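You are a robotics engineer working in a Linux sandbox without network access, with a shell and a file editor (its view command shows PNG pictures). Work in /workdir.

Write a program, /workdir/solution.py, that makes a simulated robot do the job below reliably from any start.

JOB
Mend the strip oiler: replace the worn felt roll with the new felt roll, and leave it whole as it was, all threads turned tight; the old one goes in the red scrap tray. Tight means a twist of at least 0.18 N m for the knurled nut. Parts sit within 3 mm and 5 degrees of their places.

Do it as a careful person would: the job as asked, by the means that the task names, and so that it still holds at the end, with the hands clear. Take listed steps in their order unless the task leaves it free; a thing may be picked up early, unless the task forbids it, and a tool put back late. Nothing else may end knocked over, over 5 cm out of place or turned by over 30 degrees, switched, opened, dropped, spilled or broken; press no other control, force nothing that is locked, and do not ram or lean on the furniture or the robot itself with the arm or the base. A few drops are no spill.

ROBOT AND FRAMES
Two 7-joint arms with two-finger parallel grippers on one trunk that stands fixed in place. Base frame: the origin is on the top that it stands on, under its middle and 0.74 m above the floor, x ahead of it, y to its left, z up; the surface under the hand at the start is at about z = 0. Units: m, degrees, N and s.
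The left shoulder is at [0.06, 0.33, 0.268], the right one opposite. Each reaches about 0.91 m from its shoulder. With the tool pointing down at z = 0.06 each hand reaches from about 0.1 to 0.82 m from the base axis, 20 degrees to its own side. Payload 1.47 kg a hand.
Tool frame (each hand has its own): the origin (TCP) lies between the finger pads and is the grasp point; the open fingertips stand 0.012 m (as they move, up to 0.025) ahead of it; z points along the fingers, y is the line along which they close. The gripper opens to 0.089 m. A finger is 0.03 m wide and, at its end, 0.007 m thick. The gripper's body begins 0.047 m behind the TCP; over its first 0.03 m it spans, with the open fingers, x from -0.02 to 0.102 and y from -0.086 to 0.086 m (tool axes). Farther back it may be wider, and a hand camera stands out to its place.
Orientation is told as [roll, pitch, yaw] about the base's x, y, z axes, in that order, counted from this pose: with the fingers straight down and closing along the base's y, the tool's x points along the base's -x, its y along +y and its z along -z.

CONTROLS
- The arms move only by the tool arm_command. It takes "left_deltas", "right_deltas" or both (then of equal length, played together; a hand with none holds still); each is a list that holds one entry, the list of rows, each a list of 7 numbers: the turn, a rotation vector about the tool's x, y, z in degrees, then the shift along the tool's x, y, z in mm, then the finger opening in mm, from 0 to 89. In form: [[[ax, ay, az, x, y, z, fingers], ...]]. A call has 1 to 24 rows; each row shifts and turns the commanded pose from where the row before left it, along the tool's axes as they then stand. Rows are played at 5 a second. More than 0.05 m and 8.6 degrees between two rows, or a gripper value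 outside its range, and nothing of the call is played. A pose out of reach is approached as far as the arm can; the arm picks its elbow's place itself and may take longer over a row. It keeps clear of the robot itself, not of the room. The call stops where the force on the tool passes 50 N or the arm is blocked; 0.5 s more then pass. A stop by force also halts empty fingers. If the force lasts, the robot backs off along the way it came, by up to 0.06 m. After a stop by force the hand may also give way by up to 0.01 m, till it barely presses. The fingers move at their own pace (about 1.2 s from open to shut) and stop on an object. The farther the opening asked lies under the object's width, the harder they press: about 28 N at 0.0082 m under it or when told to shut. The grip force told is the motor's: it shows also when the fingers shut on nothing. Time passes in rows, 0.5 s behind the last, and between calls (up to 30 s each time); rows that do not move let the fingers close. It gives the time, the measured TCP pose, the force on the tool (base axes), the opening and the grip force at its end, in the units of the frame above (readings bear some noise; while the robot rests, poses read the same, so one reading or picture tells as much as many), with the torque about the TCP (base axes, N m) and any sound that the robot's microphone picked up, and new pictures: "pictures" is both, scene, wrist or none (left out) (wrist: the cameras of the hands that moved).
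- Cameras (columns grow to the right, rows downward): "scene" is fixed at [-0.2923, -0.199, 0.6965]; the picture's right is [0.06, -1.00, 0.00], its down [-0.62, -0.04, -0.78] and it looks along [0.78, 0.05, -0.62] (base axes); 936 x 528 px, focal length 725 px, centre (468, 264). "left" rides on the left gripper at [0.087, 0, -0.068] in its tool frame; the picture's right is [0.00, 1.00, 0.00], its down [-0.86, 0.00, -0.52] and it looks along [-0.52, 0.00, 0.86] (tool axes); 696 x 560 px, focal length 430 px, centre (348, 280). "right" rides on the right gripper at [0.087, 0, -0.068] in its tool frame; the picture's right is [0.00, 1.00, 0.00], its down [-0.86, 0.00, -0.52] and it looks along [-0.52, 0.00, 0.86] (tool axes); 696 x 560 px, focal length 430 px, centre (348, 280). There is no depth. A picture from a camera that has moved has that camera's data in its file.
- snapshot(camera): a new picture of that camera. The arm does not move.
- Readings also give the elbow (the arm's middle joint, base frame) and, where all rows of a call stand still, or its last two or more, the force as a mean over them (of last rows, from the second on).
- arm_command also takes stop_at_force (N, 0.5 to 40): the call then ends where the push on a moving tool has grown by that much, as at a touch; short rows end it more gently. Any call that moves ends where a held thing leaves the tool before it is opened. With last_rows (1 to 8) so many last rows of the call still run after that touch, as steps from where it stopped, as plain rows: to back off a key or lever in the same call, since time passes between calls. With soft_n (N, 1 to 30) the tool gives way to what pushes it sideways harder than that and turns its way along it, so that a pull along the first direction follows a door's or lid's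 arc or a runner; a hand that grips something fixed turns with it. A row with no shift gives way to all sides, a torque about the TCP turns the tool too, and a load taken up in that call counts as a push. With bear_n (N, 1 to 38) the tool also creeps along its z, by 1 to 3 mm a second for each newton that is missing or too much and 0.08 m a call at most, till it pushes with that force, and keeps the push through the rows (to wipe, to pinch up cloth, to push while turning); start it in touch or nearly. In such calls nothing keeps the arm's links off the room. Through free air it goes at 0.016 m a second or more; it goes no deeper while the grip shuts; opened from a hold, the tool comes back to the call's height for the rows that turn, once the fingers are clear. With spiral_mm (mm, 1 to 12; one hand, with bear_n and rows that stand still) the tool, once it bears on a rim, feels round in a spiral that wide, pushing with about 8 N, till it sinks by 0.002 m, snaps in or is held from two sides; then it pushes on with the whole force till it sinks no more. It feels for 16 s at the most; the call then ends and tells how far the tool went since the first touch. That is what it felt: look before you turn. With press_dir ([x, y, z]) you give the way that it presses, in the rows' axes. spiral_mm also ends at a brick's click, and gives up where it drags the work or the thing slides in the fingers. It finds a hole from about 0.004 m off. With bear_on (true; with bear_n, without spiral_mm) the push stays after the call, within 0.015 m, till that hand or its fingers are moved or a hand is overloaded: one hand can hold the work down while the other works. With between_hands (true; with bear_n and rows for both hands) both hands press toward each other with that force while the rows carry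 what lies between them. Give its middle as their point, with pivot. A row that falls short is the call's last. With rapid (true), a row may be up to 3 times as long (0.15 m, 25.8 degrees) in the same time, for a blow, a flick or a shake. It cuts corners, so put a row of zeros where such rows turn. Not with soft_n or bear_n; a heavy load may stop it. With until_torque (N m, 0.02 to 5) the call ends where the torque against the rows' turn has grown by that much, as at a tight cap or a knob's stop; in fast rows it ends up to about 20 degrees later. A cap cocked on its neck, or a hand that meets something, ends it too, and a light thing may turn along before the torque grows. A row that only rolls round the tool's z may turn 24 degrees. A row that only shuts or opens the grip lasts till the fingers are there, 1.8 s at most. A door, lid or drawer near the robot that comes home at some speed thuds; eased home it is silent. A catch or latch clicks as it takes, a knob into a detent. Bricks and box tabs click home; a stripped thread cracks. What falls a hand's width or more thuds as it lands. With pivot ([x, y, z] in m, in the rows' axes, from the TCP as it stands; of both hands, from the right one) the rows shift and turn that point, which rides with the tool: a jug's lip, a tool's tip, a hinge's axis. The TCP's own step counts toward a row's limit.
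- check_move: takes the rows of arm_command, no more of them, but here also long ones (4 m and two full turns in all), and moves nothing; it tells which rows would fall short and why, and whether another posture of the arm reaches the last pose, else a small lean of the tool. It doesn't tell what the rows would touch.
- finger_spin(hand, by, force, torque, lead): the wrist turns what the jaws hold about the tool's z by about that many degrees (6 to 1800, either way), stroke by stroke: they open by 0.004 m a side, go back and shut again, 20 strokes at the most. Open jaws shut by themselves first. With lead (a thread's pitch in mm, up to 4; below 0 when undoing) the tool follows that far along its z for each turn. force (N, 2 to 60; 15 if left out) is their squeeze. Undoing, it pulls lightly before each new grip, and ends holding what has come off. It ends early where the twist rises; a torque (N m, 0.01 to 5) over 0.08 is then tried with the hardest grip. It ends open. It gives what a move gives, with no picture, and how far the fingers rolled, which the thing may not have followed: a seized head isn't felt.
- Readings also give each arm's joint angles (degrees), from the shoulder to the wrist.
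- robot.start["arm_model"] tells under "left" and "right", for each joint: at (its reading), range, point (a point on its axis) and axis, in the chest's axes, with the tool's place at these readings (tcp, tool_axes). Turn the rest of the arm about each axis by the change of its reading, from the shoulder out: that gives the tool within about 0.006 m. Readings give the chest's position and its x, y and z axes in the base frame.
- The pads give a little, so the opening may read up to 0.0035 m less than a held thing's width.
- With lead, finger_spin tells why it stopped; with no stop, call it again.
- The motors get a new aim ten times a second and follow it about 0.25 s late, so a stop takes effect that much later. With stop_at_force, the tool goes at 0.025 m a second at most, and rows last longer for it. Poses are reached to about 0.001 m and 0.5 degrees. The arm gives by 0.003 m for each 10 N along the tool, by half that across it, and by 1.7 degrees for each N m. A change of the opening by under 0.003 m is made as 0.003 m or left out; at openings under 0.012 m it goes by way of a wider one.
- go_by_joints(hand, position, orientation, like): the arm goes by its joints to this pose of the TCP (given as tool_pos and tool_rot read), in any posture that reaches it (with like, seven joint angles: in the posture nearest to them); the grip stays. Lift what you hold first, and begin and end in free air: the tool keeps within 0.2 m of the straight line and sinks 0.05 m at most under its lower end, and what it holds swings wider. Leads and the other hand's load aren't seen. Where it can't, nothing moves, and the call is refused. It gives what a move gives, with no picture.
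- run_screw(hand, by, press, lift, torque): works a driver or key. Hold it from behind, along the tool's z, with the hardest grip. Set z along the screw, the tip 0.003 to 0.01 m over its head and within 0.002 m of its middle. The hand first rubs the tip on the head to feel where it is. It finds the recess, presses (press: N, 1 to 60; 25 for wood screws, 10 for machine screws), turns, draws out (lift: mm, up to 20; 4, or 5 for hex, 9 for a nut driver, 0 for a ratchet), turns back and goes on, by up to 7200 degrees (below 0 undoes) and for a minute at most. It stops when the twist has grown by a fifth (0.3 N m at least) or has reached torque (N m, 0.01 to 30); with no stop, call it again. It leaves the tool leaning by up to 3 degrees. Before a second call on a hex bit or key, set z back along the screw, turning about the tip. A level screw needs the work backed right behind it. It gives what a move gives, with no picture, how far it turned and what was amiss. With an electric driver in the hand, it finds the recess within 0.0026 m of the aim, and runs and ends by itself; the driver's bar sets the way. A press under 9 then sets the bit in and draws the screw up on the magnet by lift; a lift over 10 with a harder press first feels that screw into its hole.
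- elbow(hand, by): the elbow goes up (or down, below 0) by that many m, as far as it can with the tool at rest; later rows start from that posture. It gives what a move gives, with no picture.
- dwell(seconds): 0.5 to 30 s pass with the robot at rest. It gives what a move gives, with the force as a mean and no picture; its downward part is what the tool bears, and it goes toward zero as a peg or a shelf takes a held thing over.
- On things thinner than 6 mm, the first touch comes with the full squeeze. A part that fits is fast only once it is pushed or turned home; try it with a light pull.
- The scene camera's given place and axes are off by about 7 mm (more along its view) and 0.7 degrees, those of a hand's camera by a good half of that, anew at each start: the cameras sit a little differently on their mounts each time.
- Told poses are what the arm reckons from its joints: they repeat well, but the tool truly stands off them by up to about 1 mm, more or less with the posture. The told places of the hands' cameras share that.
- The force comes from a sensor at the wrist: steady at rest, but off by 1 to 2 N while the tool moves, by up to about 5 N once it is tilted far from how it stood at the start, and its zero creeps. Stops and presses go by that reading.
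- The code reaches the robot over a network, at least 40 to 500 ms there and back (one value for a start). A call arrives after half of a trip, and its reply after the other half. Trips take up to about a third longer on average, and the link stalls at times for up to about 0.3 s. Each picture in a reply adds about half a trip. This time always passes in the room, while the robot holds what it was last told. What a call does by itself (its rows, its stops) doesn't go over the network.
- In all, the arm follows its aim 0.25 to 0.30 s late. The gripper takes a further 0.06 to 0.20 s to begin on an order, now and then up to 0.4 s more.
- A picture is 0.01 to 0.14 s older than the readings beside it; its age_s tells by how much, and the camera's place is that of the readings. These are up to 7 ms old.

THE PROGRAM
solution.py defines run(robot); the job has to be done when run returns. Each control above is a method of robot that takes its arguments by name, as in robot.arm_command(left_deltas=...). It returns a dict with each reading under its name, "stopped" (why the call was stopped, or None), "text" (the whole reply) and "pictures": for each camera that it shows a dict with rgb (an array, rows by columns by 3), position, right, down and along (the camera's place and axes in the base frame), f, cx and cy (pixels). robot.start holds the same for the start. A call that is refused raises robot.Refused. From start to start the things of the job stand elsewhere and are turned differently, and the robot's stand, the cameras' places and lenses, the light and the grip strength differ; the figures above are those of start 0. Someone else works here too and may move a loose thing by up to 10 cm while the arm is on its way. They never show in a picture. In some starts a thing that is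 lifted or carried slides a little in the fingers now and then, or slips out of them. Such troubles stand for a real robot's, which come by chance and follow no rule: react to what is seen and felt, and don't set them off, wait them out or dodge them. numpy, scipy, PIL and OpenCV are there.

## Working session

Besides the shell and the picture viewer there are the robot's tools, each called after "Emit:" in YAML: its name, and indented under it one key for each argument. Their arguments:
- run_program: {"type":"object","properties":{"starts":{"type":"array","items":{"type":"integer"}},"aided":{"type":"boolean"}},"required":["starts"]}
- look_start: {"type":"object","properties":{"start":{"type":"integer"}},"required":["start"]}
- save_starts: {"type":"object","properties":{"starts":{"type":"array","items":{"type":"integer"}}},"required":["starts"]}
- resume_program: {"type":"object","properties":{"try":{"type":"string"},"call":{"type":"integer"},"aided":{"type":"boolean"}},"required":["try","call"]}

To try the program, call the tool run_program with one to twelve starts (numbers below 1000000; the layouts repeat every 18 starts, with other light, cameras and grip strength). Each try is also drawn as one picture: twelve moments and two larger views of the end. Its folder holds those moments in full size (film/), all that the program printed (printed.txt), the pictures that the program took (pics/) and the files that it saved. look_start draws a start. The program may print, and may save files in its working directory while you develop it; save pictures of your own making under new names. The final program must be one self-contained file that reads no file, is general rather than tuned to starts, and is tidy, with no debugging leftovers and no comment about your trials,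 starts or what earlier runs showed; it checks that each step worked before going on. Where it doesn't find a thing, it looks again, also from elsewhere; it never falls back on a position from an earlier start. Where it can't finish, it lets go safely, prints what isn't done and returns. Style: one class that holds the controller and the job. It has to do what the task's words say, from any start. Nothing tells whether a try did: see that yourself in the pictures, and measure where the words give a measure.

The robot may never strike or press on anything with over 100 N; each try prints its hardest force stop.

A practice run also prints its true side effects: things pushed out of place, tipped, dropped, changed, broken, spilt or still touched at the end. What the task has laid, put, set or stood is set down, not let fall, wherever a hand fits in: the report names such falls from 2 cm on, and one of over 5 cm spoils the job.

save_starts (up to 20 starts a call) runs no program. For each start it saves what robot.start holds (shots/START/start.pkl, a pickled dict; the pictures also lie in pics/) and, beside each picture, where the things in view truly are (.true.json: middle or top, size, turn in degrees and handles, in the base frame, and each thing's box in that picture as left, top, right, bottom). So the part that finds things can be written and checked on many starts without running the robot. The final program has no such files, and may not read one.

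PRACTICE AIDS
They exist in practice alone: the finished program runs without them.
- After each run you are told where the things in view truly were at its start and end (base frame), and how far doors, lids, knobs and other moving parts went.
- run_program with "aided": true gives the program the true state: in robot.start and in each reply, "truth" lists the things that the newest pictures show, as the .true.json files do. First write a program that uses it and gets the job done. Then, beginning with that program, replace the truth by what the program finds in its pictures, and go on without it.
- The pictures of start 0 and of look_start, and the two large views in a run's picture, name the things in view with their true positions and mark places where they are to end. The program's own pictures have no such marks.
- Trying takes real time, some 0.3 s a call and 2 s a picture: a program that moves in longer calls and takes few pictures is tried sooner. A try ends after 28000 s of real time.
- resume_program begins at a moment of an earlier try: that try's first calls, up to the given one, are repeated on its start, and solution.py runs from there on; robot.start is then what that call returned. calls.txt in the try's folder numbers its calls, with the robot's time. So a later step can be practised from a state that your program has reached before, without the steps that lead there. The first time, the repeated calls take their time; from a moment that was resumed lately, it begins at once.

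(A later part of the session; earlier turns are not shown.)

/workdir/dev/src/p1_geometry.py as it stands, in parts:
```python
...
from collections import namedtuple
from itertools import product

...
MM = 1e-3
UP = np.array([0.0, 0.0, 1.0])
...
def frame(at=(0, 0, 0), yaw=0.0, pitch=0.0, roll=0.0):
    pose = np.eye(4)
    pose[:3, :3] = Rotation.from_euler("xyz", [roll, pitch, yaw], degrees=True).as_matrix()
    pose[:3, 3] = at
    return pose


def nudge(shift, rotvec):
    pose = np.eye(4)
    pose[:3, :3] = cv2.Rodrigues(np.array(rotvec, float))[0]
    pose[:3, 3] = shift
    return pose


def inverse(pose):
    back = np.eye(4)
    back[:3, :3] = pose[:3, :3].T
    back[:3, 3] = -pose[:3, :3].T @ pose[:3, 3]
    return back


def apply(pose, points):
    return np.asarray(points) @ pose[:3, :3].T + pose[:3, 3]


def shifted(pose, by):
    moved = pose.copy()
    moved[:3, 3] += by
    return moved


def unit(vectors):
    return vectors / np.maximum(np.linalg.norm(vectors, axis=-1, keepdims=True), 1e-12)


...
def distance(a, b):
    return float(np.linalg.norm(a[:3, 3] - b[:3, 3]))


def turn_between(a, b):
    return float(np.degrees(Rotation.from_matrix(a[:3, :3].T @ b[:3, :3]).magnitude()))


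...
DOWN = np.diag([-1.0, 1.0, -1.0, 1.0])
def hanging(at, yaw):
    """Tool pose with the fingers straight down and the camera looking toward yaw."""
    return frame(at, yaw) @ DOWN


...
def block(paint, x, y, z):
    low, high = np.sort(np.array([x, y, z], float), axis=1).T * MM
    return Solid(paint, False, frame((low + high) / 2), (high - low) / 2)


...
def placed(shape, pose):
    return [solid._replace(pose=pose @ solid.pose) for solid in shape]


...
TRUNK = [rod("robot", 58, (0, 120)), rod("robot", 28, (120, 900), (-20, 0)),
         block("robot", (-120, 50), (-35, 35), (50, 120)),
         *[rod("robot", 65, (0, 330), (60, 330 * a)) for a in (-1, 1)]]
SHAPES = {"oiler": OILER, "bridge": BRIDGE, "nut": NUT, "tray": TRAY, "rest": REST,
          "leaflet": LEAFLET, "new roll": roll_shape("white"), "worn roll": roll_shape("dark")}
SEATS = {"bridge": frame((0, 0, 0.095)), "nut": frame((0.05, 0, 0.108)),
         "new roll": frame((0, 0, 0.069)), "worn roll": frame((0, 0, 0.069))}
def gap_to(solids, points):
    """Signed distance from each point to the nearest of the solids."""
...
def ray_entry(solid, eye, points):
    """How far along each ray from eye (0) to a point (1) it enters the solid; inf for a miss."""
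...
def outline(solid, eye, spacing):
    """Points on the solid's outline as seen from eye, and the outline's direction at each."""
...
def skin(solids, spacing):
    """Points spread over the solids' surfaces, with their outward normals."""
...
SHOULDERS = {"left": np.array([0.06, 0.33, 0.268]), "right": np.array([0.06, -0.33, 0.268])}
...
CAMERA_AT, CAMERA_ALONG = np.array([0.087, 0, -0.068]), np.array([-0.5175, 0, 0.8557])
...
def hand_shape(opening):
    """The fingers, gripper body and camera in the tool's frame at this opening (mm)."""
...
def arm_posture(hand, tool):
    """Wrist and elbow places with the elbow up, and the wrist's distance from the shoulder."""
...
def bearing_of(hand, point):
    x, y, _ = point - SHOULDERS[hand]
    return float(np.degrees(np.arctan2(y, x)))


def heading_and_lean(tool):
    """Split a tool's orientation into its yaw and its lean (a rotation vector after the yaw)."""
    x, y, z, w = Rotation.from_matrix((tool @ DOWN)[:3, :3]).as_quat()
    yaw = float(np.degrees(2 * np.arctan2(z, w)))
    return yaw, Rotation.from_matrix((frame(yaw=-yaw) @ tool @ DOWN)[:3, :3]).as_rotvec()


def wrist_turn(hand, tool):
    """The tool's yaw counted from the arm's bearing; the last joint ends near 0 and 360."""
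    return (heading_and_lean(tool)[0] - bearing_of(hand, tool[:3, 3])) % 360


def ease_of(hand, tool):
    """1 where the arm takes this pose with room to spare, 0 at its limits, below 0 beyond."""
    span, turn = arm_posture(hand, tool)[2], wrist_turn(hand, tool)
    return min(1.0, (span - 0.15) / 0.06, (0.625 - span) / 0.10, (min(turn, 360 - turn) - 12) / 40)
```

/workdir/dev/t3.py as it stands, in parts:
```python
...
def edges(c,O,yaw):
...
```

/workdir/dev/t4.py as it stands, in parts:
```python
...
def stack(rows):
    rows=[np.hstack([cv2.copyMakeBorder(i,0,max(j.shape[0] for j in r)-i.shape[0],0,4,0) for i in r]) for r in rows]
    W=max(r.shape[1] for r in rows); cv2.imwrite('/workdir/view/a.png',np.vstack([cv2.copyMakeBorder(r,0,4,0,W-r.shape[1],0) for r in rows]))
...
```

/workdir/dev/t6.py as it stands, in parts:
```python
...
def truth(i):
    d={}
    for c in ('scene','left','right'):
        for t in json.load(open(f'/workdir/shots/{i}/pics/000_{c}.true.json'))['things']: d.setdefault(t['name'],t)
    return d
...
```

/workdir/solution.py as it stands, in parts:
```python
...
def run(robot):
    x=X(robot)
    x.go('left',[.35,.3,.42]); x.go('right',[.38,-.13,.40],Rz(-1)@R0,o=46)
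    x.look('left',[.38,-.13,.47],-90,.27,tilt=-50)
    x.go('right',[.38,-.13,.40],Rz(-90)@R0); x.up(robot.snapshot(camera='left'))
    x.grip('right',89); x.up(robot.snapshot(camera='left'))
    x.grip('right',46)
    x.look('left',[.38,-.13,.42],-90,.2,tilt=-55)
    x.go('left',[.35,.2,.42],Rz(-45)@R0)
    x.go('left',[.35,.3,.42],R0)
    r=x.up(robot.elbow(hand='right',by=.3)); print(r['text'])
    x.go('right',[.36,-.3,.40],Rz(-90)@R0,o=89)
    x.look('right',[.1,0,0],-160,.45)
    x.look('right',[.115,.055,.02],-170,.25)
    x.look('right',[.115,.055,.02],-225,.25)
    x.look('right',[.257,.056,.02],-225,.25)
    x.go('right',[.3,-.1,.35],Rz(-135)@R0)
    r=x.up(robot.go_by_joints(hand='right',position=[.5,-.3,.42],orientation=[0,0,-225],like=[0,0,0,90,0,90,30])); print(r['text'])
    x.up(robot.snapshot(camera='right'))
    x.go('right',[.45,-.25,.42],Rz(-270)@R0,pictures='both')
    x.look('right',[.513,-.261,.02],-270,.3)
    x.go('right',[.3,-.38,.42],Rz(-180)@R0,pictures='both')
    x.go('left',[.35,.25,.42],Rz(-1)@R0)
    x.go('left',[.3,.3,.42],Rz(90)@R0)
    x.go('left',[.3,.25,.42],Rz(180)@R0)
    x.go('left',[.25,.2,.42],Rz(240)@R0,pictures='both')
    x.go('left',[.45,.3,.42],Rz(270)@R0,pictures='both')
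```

```bash
cd /workdir/dev; cat > src/p2_vision.py <<'E'


# ---------------------------------------------------------------------------------------------
# Pictures
# ---------------------------------------------------------------------------------------------

# told: the camera's pose as the robot gives it; pose: the same, corrected for its mount.
View = namedtuple("View", "hand told pose focal centre colour paints robot")
Fit = namedtuple("Fit", "pose support count")
NO_FIT = Fit(None, 0.0, 0)
OUTLINED = ("warm", "red", "brown", "white", "green", "dark")

# How far a fit may shift (m) and turn (degrees) a thing along and about its own x, y and z.
STANDING = (0.02, 0.02, 0, 0, 0, 15)
FREE = (0.02, 0.02, 0.02, 15, 15, 15)


def ramp(values, zero, one):
    return np.clip((values - zero) / (one - zero), 0, 1)


def bench_colour(rgb):
    """The commonest grey-green of the picture, which serves as its white balance."""
    pixels = cv2.resize(rgb, None, fx=1 / 8, fy=1 / 8, interpolation=cv2.INTER_AREA).reshape(-1, 3) + 1.0
    pixels = pixels[(pixels[:, 1] > 30) & (pixels[:, 1] < 185)]
    red, green, blue = np.log(pixels).T
    tint, warmth = green - (red + blue) / 2, red - blue
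    counts, tints, warmths = np.histogram2d(tint, warmth, (30, 40), ((0.01, 0.31), (-0.3, 0.5)))
    counts = cv2.GaussianBlur(counts, (0, 0), 1.2)
    # Paper under a green cast is told from the bench by the still greener bench beside it.
    merit = counts[:16] - 3 * counts[9:25]
    i, j = np.unravel_index(merit.argmax(), merit.shape)
    near = (np.abs(tint - tints[i] - 0.005) < 0.025) & (np.abs(warmth - warmths[j] - 0.01) < 0.06)
    return np.median(pixels[near], axis=0) if near.sum() > 20 else np.array([86.0, 90.0, 79.0])


def paints_of(colour):
    """For each kind of surface, how much each pixel looks like it (0 to 1)."""
    red, light, blue = np.moveaxis(np.log(cv2.GaussianBlur(colour, (0, 0), 0.9) + 0.03), -1, 0)
    red, blue = red - light, blue - light
    plain = ramp(red, 0.04, 0.08) * ramp(red, 0.30, 0.22) * ramp(blue, -0.20, -0.11)
    return {"warm": ramp(blue, -0.32, -0.50) * ramp(red, 0.0, 0.08) * ramp(red + blue, 0.45, 0.2),
            "red": ramp(red, 0.50, 0.72) * ramp(red + blue, 0.25, 0.5),
            "brown": ramp(red, 0.18, 0.26) * ramp(red, 0.55, 0.45) * ramp(blue, -0.1, -0.18)
            * ramp(blue, -0.58, -0.44),
            "white": np.maximum(plain * ramp(light, -0.35, -0.05),
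                                ramp(light, 0.5, 0.65) * ramp(blue, -0.2, -0.11)),
            "dark": plain * ramp(light, 0.0, -0.25),
            "green": ramp(red, -0.08, -0.17),
            "bench": ramp(np.hypot(red, blue), 0.10, 0.06) * ramp(light, -1.1, -0.8) * ramp(light, 0.65, 0.5)}


def make_view(hand, picture, mount, robot):
    told = np.eye(4)
    axes = np.column_stack([picture[axis] for axis in ("right", "down", "along")])
    told[:3, :3] = Rotation.from_matrix(axes).as_matrix()
    told[:3, 3] = picture["position"]
    colour = (picture["rgb"] / bench_colour(picture["rgb"])).astype(np.float32)
    return View(hand, told, told @ mount, picture["f"], np.array([picture["cx"], picture["cy"]]) - 0.5,
                colour, paints_of(colour), robot)


def project(view, points):
    local = apply(inverse(view.pose), points)
    return view.centre + view.focal * local[..., :2] / np.maximum(local[..., 2:], 1e-3)


def pixel_rays(view, pixels):
    """A point on each pixel's line of sight, at unit depth."""
    return apply(view.pose, np.column_stack([(pixels - view.centre) / view.focal, np.ones(len(pixels))]))


def sample(image, pixels):
    pixels = np.clip(pixels, -100, 3000).astype(np.float32)
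    return cv2.remap(image, pixels[..., 0], pixels[..., 1], cv2.INTER_LINEAR)


def uncovered(view, solids):
    """The part of the picture (1) that neither the robot nor the solids cover."""
    mask = np.ones(view.colour.shape[:2], np.uint8)
    for solid in [*view.robot, *solids]:
        points = skin([solid], max(solid.half.max() / 3, 0.01))[0]
        points = points[apply(inverse(view.pose), points)[:, 2] > 0.02]
        if len(points) > 2:
            cv2.fillConvexPoly(mask, cv2.convexHull(project(view, points).round().astype(np.int32)), 0)
    return cv2.erode(mask, np.ones((5, 5), np.uint8)).astype(np.float32)


def grid(area, cell):
    xs, ys = (np.arange(low, high, cell) for low, high in area)
    return np.stack([*np.meshgrid(xs, ys), np.zeros((len(ys), len(xs)))], -1)


def paint_at(views, masks, paint, points):
    """What each view shows of a paint at the points; nan where it doesn't show them."""
    layers = []
    for view, mask in zip(views, masks):
        pixels = project(view, points)
        layers.append(np.where(sample(mask, pixels) > 0.9, sample(view.paints[paint], pixels), np.nan))
    return np.ma.masked_invalid(layers)


def likely_poses(shape, rest, cuts, views, masks, area, cell, count):
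    """Poses, best first, at which the shape's level cuts (paint, height) agree with the views.

    The shape lies as in the pose rest, and is shifted over the bench and turned about the vertical.
    """
    solids = placed(shape, rest)
    cells = grid(area, cell)
    size = max(np.linalg.norm(solid.pose[:2, 3]) + np.linalg.norm(solid.half) for solid in solids)
    rim = max(2 * cell, 0.15 * size)
    radius = int((size + 2 * rim) / cell) + 1
    patch = grid([(-radius * cell, (radius + 0.5) * cell)] * 2, cell)
    maps, kernels = [], []
    for paint, height in cuts:
        shown = paint_at(views, masks, paint, cells + height * UP)
        maps.append(((shown.mean(0) + shown.min(0)) / 2).filled(0).astype(np.float32))
        gap = gap_to([solid for solid in solids if solid.paint == paint], patch + height * UP)
        inside = (gap < cell / 2).astype(np.uint8)
        away = cv2.distanceTransform(1 - inside, cv2.DIST_L2, 3) * cell
        around = (away > rim) & (away < 2 * rim)
        kernels.append((inside / max(inside.sum(), 1) - 0.7 * around / max(around.sum(), 1)).astype(np.float32))
    yaws = np.arange(0, 360, 10)
    scores = np.zeros((len(yaws), *cells.shape[:2]), np.float32)
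    for score, yaw in zip(scores, yaws):
        turn = cv2.getRotationMatrix2D((radius, radius), -float(yaw), 1)
        for shown, kernel in zip(maps, kernels):
            score += cv2.filter2D(shown, -1, cv2.warpAffine(kernel, turn, kernel.shape),
                                  borderType=cv2.BORDER_CONSTANT) / len(cuts)
    found = []
    for _ in range(count):
        k, i, j = np.unravel_index(scores.argmax(), scores.shape)
        if scores[k, i, j] < 0.12:
            break
        found.append((float(scores[k, i, j]), frame(cells[i, j], yaws[k]) @ rest))
        alike = np.abs((yaws - yaws[k] + 180) % 360 - 180) < 25
        near = np.linalg.norm(cells - cells[i, j], axis=-1) < 0.4 * size
        scores[alike[:, None, None] & near] = -1
    return found


def outline_matches(view, shape, pose, others, reach):
    """Pair points of the thing's outline with the edges within reach pixels of them.

    Gives the points (in the thing's axes), the edges' pixels and normals, and how many points
    should be in sight.
    """
    eye, solids = view.pose[:3, 3], placed(shape, pose)
    spacing = max(5 * np.linalg.norm(pose[:3, 3] - eye) / view.focal, 0.0015)
    parts = [(index, *outline(solid, eye, spacing)) for index, solid in enumerate(solids)
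             if solid.paint in OUTLINED]
    owner = np.concatenate([np.full(len(points), index) for index, points, _ in parts])
    points, ways = (np.vstack([part[k] for part in parts]) for k in (1, 2))
    outward = unit(np.cross(points - eye, ways))
    centres = np.array([solid.pose[:3, 3] for solid in solids])[owner]
    outward *= np.sign(((points - centres) * outward).sum(1))[:, None]
    pixels = project(view, points)
    normals = unit(project(view, points + MM * outward) - pixels)
    size = np.array(view.colour.shape[1::-1])
    keep = np.all((pixels > 8) & (pixels < size - 8), axis=1) & (apply(inverse(view.pose), points)[:, 2] > 0.03)
    owner, points, pixels, normals = owner[keep], points[keep], pixels[keep], normals[keep]
    if len(points):
        # An edge shows only where the thing's paint lies inside it and something else behind it.
        scene = [*solids, *others, *view.robot]
        paints = np.array([solid.paint for solid in scene])
        depth = apply(inverse(view.pose), points)[:, 2]
        inner, outer = (np.array([ray_entry(solid, eye, rays) for solid in scene])
                        for rays in (pixel_rays(view, pixels + side * 3 * normals) for side in (-1, 1)))
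        behind = np.isinf(outer.min(0)) | ((paints[outer.argmin(0)] != paints[owner])
                                           & (outer.min(0) > depth - 0.006))
        keep = (inner.argmin(0) == owner) & np.isfinite(inner.min(0)) & behind
        owner, points, pixels, normals = owner[keep], points[keep], pixels[keep], normals[keep]
    if not len(points):
        return points, pixels, normals, 0

    steps = np.arange(-reach - 4, reach + 4.01, 0.5)
    lines = pixels[:, None] + steps[:, None] * normals[:, None]
    likeness = np.zeros(lines.shape[:2], np.float32)
    for paint in set(paints[owner]):
        likeness[paints[owner] == paint] = sample(view.paints[paint], lines[paints[owner] == paint])
    likeness = cv2.blur(likeness, (3, 1))
    drop = likeness[:, 3:-13] - likeness[:, 13:-3]
    aside = 0.8 * normals[:, None, ::-1] * [1, -1]
    colours = sum(sample(view.colour, lines + side * aside) for side in (-1, 0, 1))
    slope = np.linalg.norm(colours[:, 10:-6] - colours[:, 6:-10], axis=-1)
    slope /= slope.max(1, keepdims=True) + 1e-6
    best = (drop * (0.5 + 0.5 * slope) * (1 - 0.3 * (steps[8:-8] / reach) ** 2)).argmax(1)
    rows = np.arange(len(best))[:, None]
    window = colours[rows, best[:, None] + np.arange(3, 14)]
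    change = window[:, -1] - window[:, 0]
    weight = np.maximum((np.diff(window, axis=1) * change[:, None]).sum(-1), 0) ** 2
    offset = steps[best + 8] + (weight * np.arange(-2.25, 2.3, 0.5)).sum(1) / (weight.sum(1) + 1e-9)
    found = drop[rows[:, 0], best] > 0.3
    return (apply(inverse(pose), points[found]), (pixels + offset[:, None] * normals)[found],
            normals[found], len(points))


def fit(shape, pose, views, others, freedom=STANDING, reaches=(14, 7, 3), with_mount=False):
    """Move the thing until its outline lies on the pictures' edges.

    With with_mount, the mount of the camera that took the views is fitted too and given as well.
    """
    scale = np.array([*freedom[:3], *np.radians(freedom[3:]), *[0.005] * 3, *[0.01] * 3])
    loose = scale * np.repeat([1, with_mount], 6) > 0
    guess, first_mount = np.zeros(loose.sum()), inverse(views[0].told) @ views[0].pose

    def unpack(values):
        full = np.zeros(12)
        full[loose] = values * scale[loose]
        mount = first_mount @ nudge(full[6:9], full[9:])
        moved = [view._replace(pose=view.told @ mount) for view in views] if with_mount else views
        return pose @ nudge(full[:3], full[3:6]), moved, mount

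    def misses(values):
        thing, moved, _ = unpack(values)
        return np.concatenate([((project(view, apply(thing, points)) - pixels) * normals).sum(1)
                               for view, (points, pixels, normals, _) in zip(moved, matches)])

    for reach in reaches:
        thing, moved, _ = unpack(guess)
        matches = [outline_matches(view, shape, thing, others, reach) for view in moved]
        if sum(len(match[0]) for match in matches) < 8:
            return (NO_FIT, first_mount) if with_mount else NO_FIT
        guess = least_squares(lambda values: np.concatenate([misses(values), values]), guess,
                              loss="cauchy", f_scale=reach / 5, max_nfev=12).x
    thing, _, mount = unpack(guess)
    count = sum(match[3] for match in matches)
    result = Fit(thing, float((np.abs(misses(guess)) < reaches[-1] / 2).sum() / count), count)
    return (result, mount) if with_mount else result
E
cat > src/p3_motion.py <<'E'


# ---------------------------------------------------------------------------------------------
# Paths
# ---------------------------------------------------------------------------------------------

def line(start, goal, stride, turn=7.5):
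    """Poses from start (left out) straight to goal, turning the short way round."""
    count = int(max(1, np.ceil(distance(start, goal) / stride), np.ceil(turn_between(start, goal) / turn)))
    way, spin = goal[:3, 3] - start[:3, 3], Rotation.from_matrix(start[:3, :3].T @ goal[:3, :3]).as_rotvec()
    return [shifted(start @ nudge((0, 0, 0), share * spin), share * way)
            for share in np.arange(1, count + 1) / count]


def sweep(hand, start, start_turn, goal, bow, stride):
    """Poses from start (left out) to goal that keep the last joint off its ends.

    With bow 0 the way is straight; with bow 1 it goes round the shoulder.
    """
    shoulder, ends = SHOULDERS[hand] * [1, 1, 0], []
    for pose, turn in ((start, start_turn), (goal, wrist_turn(hand, goal))):
        at, bearing = pose[:3, 3], bearing_of(hand, pose[:3, 3])
        ends.append(np.array([*at, np.hypot(*(at - shoulder)[:2]), bearing, bearing + turn,
                              *heading_and_lean(pose)[1]]))
    change = np.abs(ends[1] - ends[0])
    length = np.linalg.norm([change[2], change[3], max(ends[0][3], ends[1][3]) * np.radians(change[4])])
    count = int(max(1, np.ceil(length / stride),
                    np.ceil(np.hypot(change[5], np.degrees(np.linalg.norm(change[6:]))) / 7.5)))
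    poses = []
    for share in np.arange(1, count + 1) / count:
        x, y, z, radius, bearing, yaw, *lean = ends[0] + share * (ends[1] - ends[0])
        round_about = shoulder + apply(frame(yaw=bearing), [radius, 0, z])
        at = (1 - bow) * np.array([x, y, z]) + bow * round_about
        poses.append(frame(at, yaw) @ nudge((0, 0, 0), lean) @ DOWN)
    return poses


def arm_points(hand, tool, elbow=None):
    """Points along the middle of the forearm and, with the elbow given, of the upper arm too."""
    wrist, raised_elbow, _ = arm_posture(hand, tool)
    if elbow is None:
        return np.linspace(wrist, raised_elbow, 7)
    return np.vstack([np.linspace(wrist, elbow, 5), np.linspace(elbow, SHOULDERS[hand], 4)[1:]])


@lru_cache(maxsize=None)
def hand_points(opening):
    """Points on the hand, and the room that each needs for the hand between them to stay clear."""
    points, room = [], []
    for solid in hand_shape(opening):
        spacing = float(np.clip(1.2 * solid.half.min(), 0.006, 0.022))
        points.append(skin([solid], spacing)[0])
        room.append(np.full(len(points[-1]), 0.5 * (spacing - 0.006)))
    return np.vstack(points), np.concatenate(room)


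def least_gap(solids, points, room, enough):
    """The least gap (up to enough) between the solids and points that need the given room."""
    least = enough
    for solid in solids:
        reach = np.abs(solid.pose[:3, :3]) @ solid.half + enough + room.max()
        near = np.all(np.abs(points - solid.pose[:3, 3]) < reach, axis=1)
        if near.any():
            least = min(least, float((gap_to([solid], points[near]) - room[near]).min()))
    return least
E
sed -i 's/^from itertools import product/from functools import lru_cache\nfrom itertools import product/' src/p1_geometry.py
cat > src/p4_ctrl.py <<'E'


# ---------------------------------------------------------------------------------------------
# The controller and the job
# ---------------------------------------------------------------------------------------------

HANDS = ("right", "left")
OTHER = {"left": "right", "right": "left"}
OUTWARD = {"left": 1, "right": -1}
WIDE_OPEN = 89
HIGH = 0.41
WORK_AREA = ((0.0, 0.85), (-0.65, 0.6))


class OilerMender:
    """Sees, moves and does the job; steps that go wrong raise RuntimeError and are tried anew."""

    def __init__(self, robot):
        self.robot = robot
        self.now = dict(robot.start)
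        self.opening = dict.fromkeys(HANDS, WIDE_OPEN)
        self.mount = dict.fromkeys(HANDS, np.eye(4))
        self.oiler_for = {}     # the oiler's pose as each calibrated hand reckons it
        self.where = {}         # poses of the things that are in no hand
        self.held = None        # name of the part in the working hand
        self.in_tool = None     # its pose in that hand's tool frame
        self.hand = None        # the working hand
        self.wide_views = []

    # ---- readings and plain moves -----------------------------------------------------------

    def call(self, control, **arguments):
        reply = getattr(self.robot, control)(**arguments)
        self.now.update(reply)
        return reply

    def tool(self, hand):
        roll, pitch, yaw = self.now[f"{hand}_tool_rot"]
        return frame(self.now[f"{hand}_tool_pos"], yaw, pitch, roll) @ DOWN

    def width(self, hand):
        return self.now[f"{hand}_grip_width"] / MM

    def turn_now(self, hand):
        """The wrist's turn, on the same side of the last joint's gap as the joint itself."""
        turn = wrist_turn(hand, self.tool(hand))
        by_joint = 180 + OUTWARD[hand] * self.now[f"{hand}_joint angles"][6]
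        return turn + 360 * round((by_joint - turn) / 360)

    def play(self, hand, poses, **options):
        """Take the tool through the poses; gives why it was stopped, or None."""
        rows, last = [], self.tool(hand)
        for pose in poses:
            step = inverse(last) @ pose
            turn = np.degrees(Rotation.from_matrix(step[:3, :3]).as_rotvec())
            rows.append([float(value) for value in (*turn, *step[:3, 3] / MM, self.opening[hand])])
            last = pose
        for first in range(0, len(rows), 24):
            reply = self.call("arm_command", **{f"{hand}_deltas": [rows[first:first + 24]]}, **options)
            self.check_hold(hand)
            if reply["stopped"]:
                return reply["stopped"]
        return None

    def check_hold(self, hand):
        if self.held and hand == self.hand and self.opening[hand] == 0:
            if self.width(hand) < GRIPS[self.held].width - 6:
                name, self.held = self.held, None
                self.where[name] = self.tool(hand) @ self.in_tool
                raise RuntimeError(f"the {name} slipped out of the fingers")

    def follow(self, hand, poses, **options):
        """Like play, but the last pose has to be reached."""
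        stopped = self.play(hand, poses, **options)
        if distance(self.tool(hand), poses[-1]) > 0.006 or turn_between(self.tool(hand), poses[-1]) > 3:
            raise RuntimeError(f"the {hand} hand fell short ({stopped or 'out of reach'})")

    def slide(self, hand, goal, stride=0.03, **options):
        self.follow(hand, line(self.tool(hand), goal, stride), **options)

    def settle(self, hand, goal):
        """Take out what is left of the way to goal."""
        for _ in range(4):
            if distance(self.tool(hand), goal) < 0.00035 and turn_between(self.tool(hand), goal) < 0.3:
                break
            self.slide(hand, goal)

    def fingers(self, hand, opening):
        self.opening[hand] = opening
        self.call("arm_command", **{f"{hand}_deltas": [[[0, 0, 0, 0, 0, 0, float(opening)]]]})

    # ---- keeping clear ----------------------------------------------------------------------

    def things(self, but=()):
        return [solid for name, pose in self.where.items() if name not in but
                for solid in placed(SHAPES[name], pose)]

    def arm_solids(self, hand):
        tool, cube = self.tool(hand), block("robot", (-55, 55), (-55, 55), (-55, 55))
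        links = arm_points(hand, tool, np.array(self.now[f"{hand}_elbow"]))
        return placed(hand_shape(self.width(hand)), tool) + [cube._replace(pose=frame(at)) for at in links]

    def clearance(self, hand, poses, opening, but=(), load=None, other_arm=True, enough=0.03):
        """The least gap that the hand, its forearm and a load (name, pose in the tool) keep."""
        points, room = hand_points(round(opening))
        if load:
            carried = apply(load[1], skin(SHAPES[load[0]], 0.008)[0])
            points, room = np.vstack([points, carried]), np.concatenate([room, np.zeros(len(carried))])
        points = np.vstack([apply(pose, points) for pose in poses])
        room = np.tile(room, len(poses))
        forearm = np.vstack([arm_points(hand, pose) for pose in poses])
        solids = self.things(but) + TRUNK[:3] + (self.arm_solids(OTHER[hand]) if other_arm else [])
        return min(float(points[:, 2].min()) if "bench" not in but else enough,
                   least_gap(solids + TRUNK[3:], points, room, enough),
                   least_gap(solids, forearm, np.full(len(forearm), 0.055), enough))

    def route(self, hand, goal, other_arm=True):
        """The lowest clear way to goal, as legs: up, across and down."""
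        start, opening = self.tool(hand), self.width(hand)
        load = (self.held, self.in_tool) if self.held and hand == self.hand else None

        def gap(poses):
            return self.clearance(hand, poses, opening, load=load, other_arm=other_arm)

        need = min(0.02, gap([start]) - 0.002, gap([goal]) - 0.002)
        least_ease = min(0.0, ease_of(hand, start) - 0.1, ease_of(hand, goal) - 0.1)
        floor = max(start[2, 3], goal[2, 3])
        for height in [floor, *(z for z in (0.14, 0.18, 0.22, 0.27, 0.33, HIGH) if z > floor + 0.015)]:
            over_start, over_goal = (shifted(pose, (height - pose[2, 3]) * UP) for pose in (start, goal))
            for bow in (0, 1):
                legs = [line(start, over_start, 0.03) if height > start[2, 3] + 0.004 else [],
                        sweep(hand, over_start, self.turn_now(hand), over_goal, bow, 0.035),
                        line(over_goal, goal, 0.03) if height > goal[2, 3] + 0.004 else []]
                poses = [pose for leg in legs for pose in leg]
                if all(ease_of(hand, pose) > least_ease for pose in poses) and gap(poses) >= need:
                    return [leg for leg in legs if leg]
        return None

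    def travel(self, hand, goal):
        legs = self.route(hand, goal)
        if legs is None and self.route(hand, goal, other_arm=False):
            self.stand_aside(OTHER[hand], far=True)
            legs = self.route(hand, goal)
        if legs is None:
            raise RuntimeError(f"no clear way for the {hand} hand")
        for leg in legs:
            self.follow(hand, leg)
            if self.now[f"{hand}_elbow"][2] < arm_posture(hand, self.tool(hand))[1][2] - 0.025:
                self.call("elbow", hand=hand, by=0.3)
                self.check_hold(hand)

    def stand_aside(self, hand, far=False):
        """Raise an idle hand and draw it back to its own side."""
        bearing = OUTWARD[hand] * (75 if far else 25)
        at = SHOULDERS[hand] * [1, 1, 0] + apply(frame(yaw=bearing), [0.3, 0, HIGH])
        if np.linalg.norm(self.tool(hand)[:3, 3] - at) > 0.02 and (
                far or OUTWARD[hand] * bearing_of(hand, self.tool(hand)[:3, 3]) < 70):
            goal = hanging(at, bearing + float(np.clip(self.turn_now(hand), 60, 300)))
            legs = self.route(hand, goal)
            if legs is None:
                raise RuntimeError(f"the {hand} hand cannot stand aside")
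            for leg in legs:
                self.follow(hand, leg)

    # ---- looking ----------------------------------------------------------------------------

    def look(self, hand):
        picture = self.call("snapshot", camera=hand)["pictures"][hand]
        self.check_hold(hand)
        fingers = placed(hand_shape(self.width(hand))[6:], self.tool(hand))
        return make_view(hand, picture, self.mount[hand], fingers + self.arm_solids(OTHER[hand]) + TRUNK)

    def vantage(self, hand, target, turn, span):
        """A clear pose from which the camera sees target, about span away, at about this wrist turn."""
        for farther, aside in product((0, 0.04, 0.08, 0.13, 0.2), (0, 20, -20, 40, -40)):
            tool = hanging((0, 0, 0), bearing_of(hand, target) + turn + aside)
            tool[:3, 3] = target - apply(tool, CAMERA_AT + (span + farther) * CAMERA_ALONG)
            if ease_of(hand, tool) > 0.15 and self.clearance(hand, [tool], WIDE_OPEN, other_arm=False) > 0.025:
                return tool
        return None

    def look_around(self, hand, target, turns, span):
        """Views of target from several sides, beginning with the side nearest to the hand's turn."""
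        if self.opening[hand] != WIDE_OPEN and not (self.held and hand == self.hand):
            self.fingers(hand, WIDE_OPEN)
        views = []
        for turn in sorted(turns, reverse=self.turn_now(hand) > np.mean(turns)):
            pose = self.vantage(hand, target, turn, span)
            if pose is not None:
                self.travel(hand, pose)
                views.append(self.look(hand))
        return views

    def survey(self, stations):
        """Wide views of the bench from high up; stations are (x, y, yaw) as for the left hand."""
        for hand in HANDS:
            self.slide(hand, shifted(self.tool(hand), max(HIGH - self.tool(hand)[2, 3], 0) * UP))
        views = []
        for hand in HANDS:
            self.stand_aside(OTHER[hand])
            self.fingers(hand, WIDE_OPEN)
            for x, y, yaw in stations:
                self.travel(hand, hanging((x, OUTWARD[hand] * y, HIGH), OUTWARD[hand] * yaw))
                views.append(self.look(hand))
        return views
E
cat > devlib.py <<'E'


# ======== development harness (not part of the final program) ========
import pickle, traceback, time
def true_poses(things):
    P = {}
    t = {x['name']: x for x in things}
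    for k, n in (('tray', 'red scrap tray'), ('rest', 'roll rest'), ('leaflet', 'leaflet')):
        if n in t: P[k] = frame((*t[n]['centre'][:2], 0), t[n]['yaw'])
    for k, n in (('new roll', 'new felt roll'), ('worn roll', 'worn felt roll'), ('nut', 'knurled nut')):
        if n in t: P[k] = frame(t[n]['centre'], t[n]['yaw'])
    if 'oiler bridge' in t: P['bridge'] = frame(np.array(t['oiler bridge']['centre']) - [0, 0, .019], t['oiler bridge']['yaw'])
    return P

class Dev(OilerMender):
    def __init__(s, robot):
        s.truth = {}; s.raw = {}; s.nview = 0; s.ncall = 0
        super().__init__(robot)
        s.take(robot.start)
    def take(s, r):
        for t in r.get('truth') or []:
            o = s.raw.get(t['name'])
            if o and 'centre' in t and t['name'] != {'nut': 'knurled nut', 'bridge': 'oiler bridge', 'new roll': 'new felt roll', 'worn roll': 'worn felt roll'}.get(s.held) and np.linalg.norm(np.array(t['centre']) - o['centre']) > .003:
                print('      TRUTH', t['name'], t['centre'], t['yaw'], t['tilt'])
            s.raw[t['name']] = t
        s.truth.update(true_poses(r.get('truth') or []))
    def call(s, control, **a):
        r = super().call(control, **a); s.take(r); s.ncall += 1
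        h = a.get('hand') or a.get('camera') or ('left' if 'left_deltas' in a else 'right')
        n = s.now; rows = a.get(h + '_deltas')
        opt = {k: v for k, v in a.items() if not k.endswith('deltas') and k not in ('hand', 'camera')}
        extra = {k: v for k, v in r.items() if not k.startswith(('left', 'right', 'chest')) and k not in ('text', 'pictures', 'truth', 'time_s', 'stopped')}
        if control != 'snapshot':
            print(f"   .{s.ncall} t{n['time_s']} {control[:6]} {h[0]} n{len(rows[0]) if rows else ''} {opt or ''}", n[h + '_tool_pos'], n[h + '_tool_rot'], 'F', n[h + '_ft_force'], 'M', n[h + '_moment'], 'w', n[h + '_grip_width'], n[h + '_finger_force'], 'q', [round(q) for q in n[h + '_joint angles']], str(r.get('stopped') or '')[:130], extra or '')
        return r
    def look(s, hand):
        v = super().look(hand); s.nview += 1
        pickle.dump(dict(hand=hand, picture=s.now['pictures'][hand], mount=s.mount[hand], robot=[tuple(x) for x in v.robot], tool=s.tool(hand), width=s.width(hand), truth=dict(s.raw), where=dict(s.where), held=s.held, in_tool=s.in_tool, call=s.ncall), open(f'view{s.nview:03d}.pkl', 'wb'))
        print(f'   .{s.ncall} view {s.nview}')
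        return v
E
cat > collect.py <<'E'

GRIPS={}
def run(robot):
    m = Dev(robot)
    m.survey([(0.27, 0.2, 0), (0.42, 0.22, -90), (0.5, 0.1, -175)])
    m.where = dict(m.truth); m.where['oiler'] = m.truth['bridge'] @ inverse(SEATS['bridge'])
    c = m.where['oiler'][:3, 3]
    h = max(HANDS, key=lambda h: ease_of(h, hanging(c + .08 * UP, bearing_of(h, c) + 180)) - .5 * np.linalg.norm(c - SHOULDERS[h]))
    m.stand_aside(OTHER[h])
    m.look_around(h, c + .08 * UP, (50, 135, 225, 310), .22)
    m.look_around(h, m.where['new roll'][:3, 3], (120, 240), .25)
E
cat src/p1_geometry.py src/p2_vision.py src/p3_motion.py src/p4_ctrl.py devlib.py collect.py > ../solution.py; python3 -c "import sys; sys.path.insert(0,'..'); import solution"
```

```text
(no output)
```

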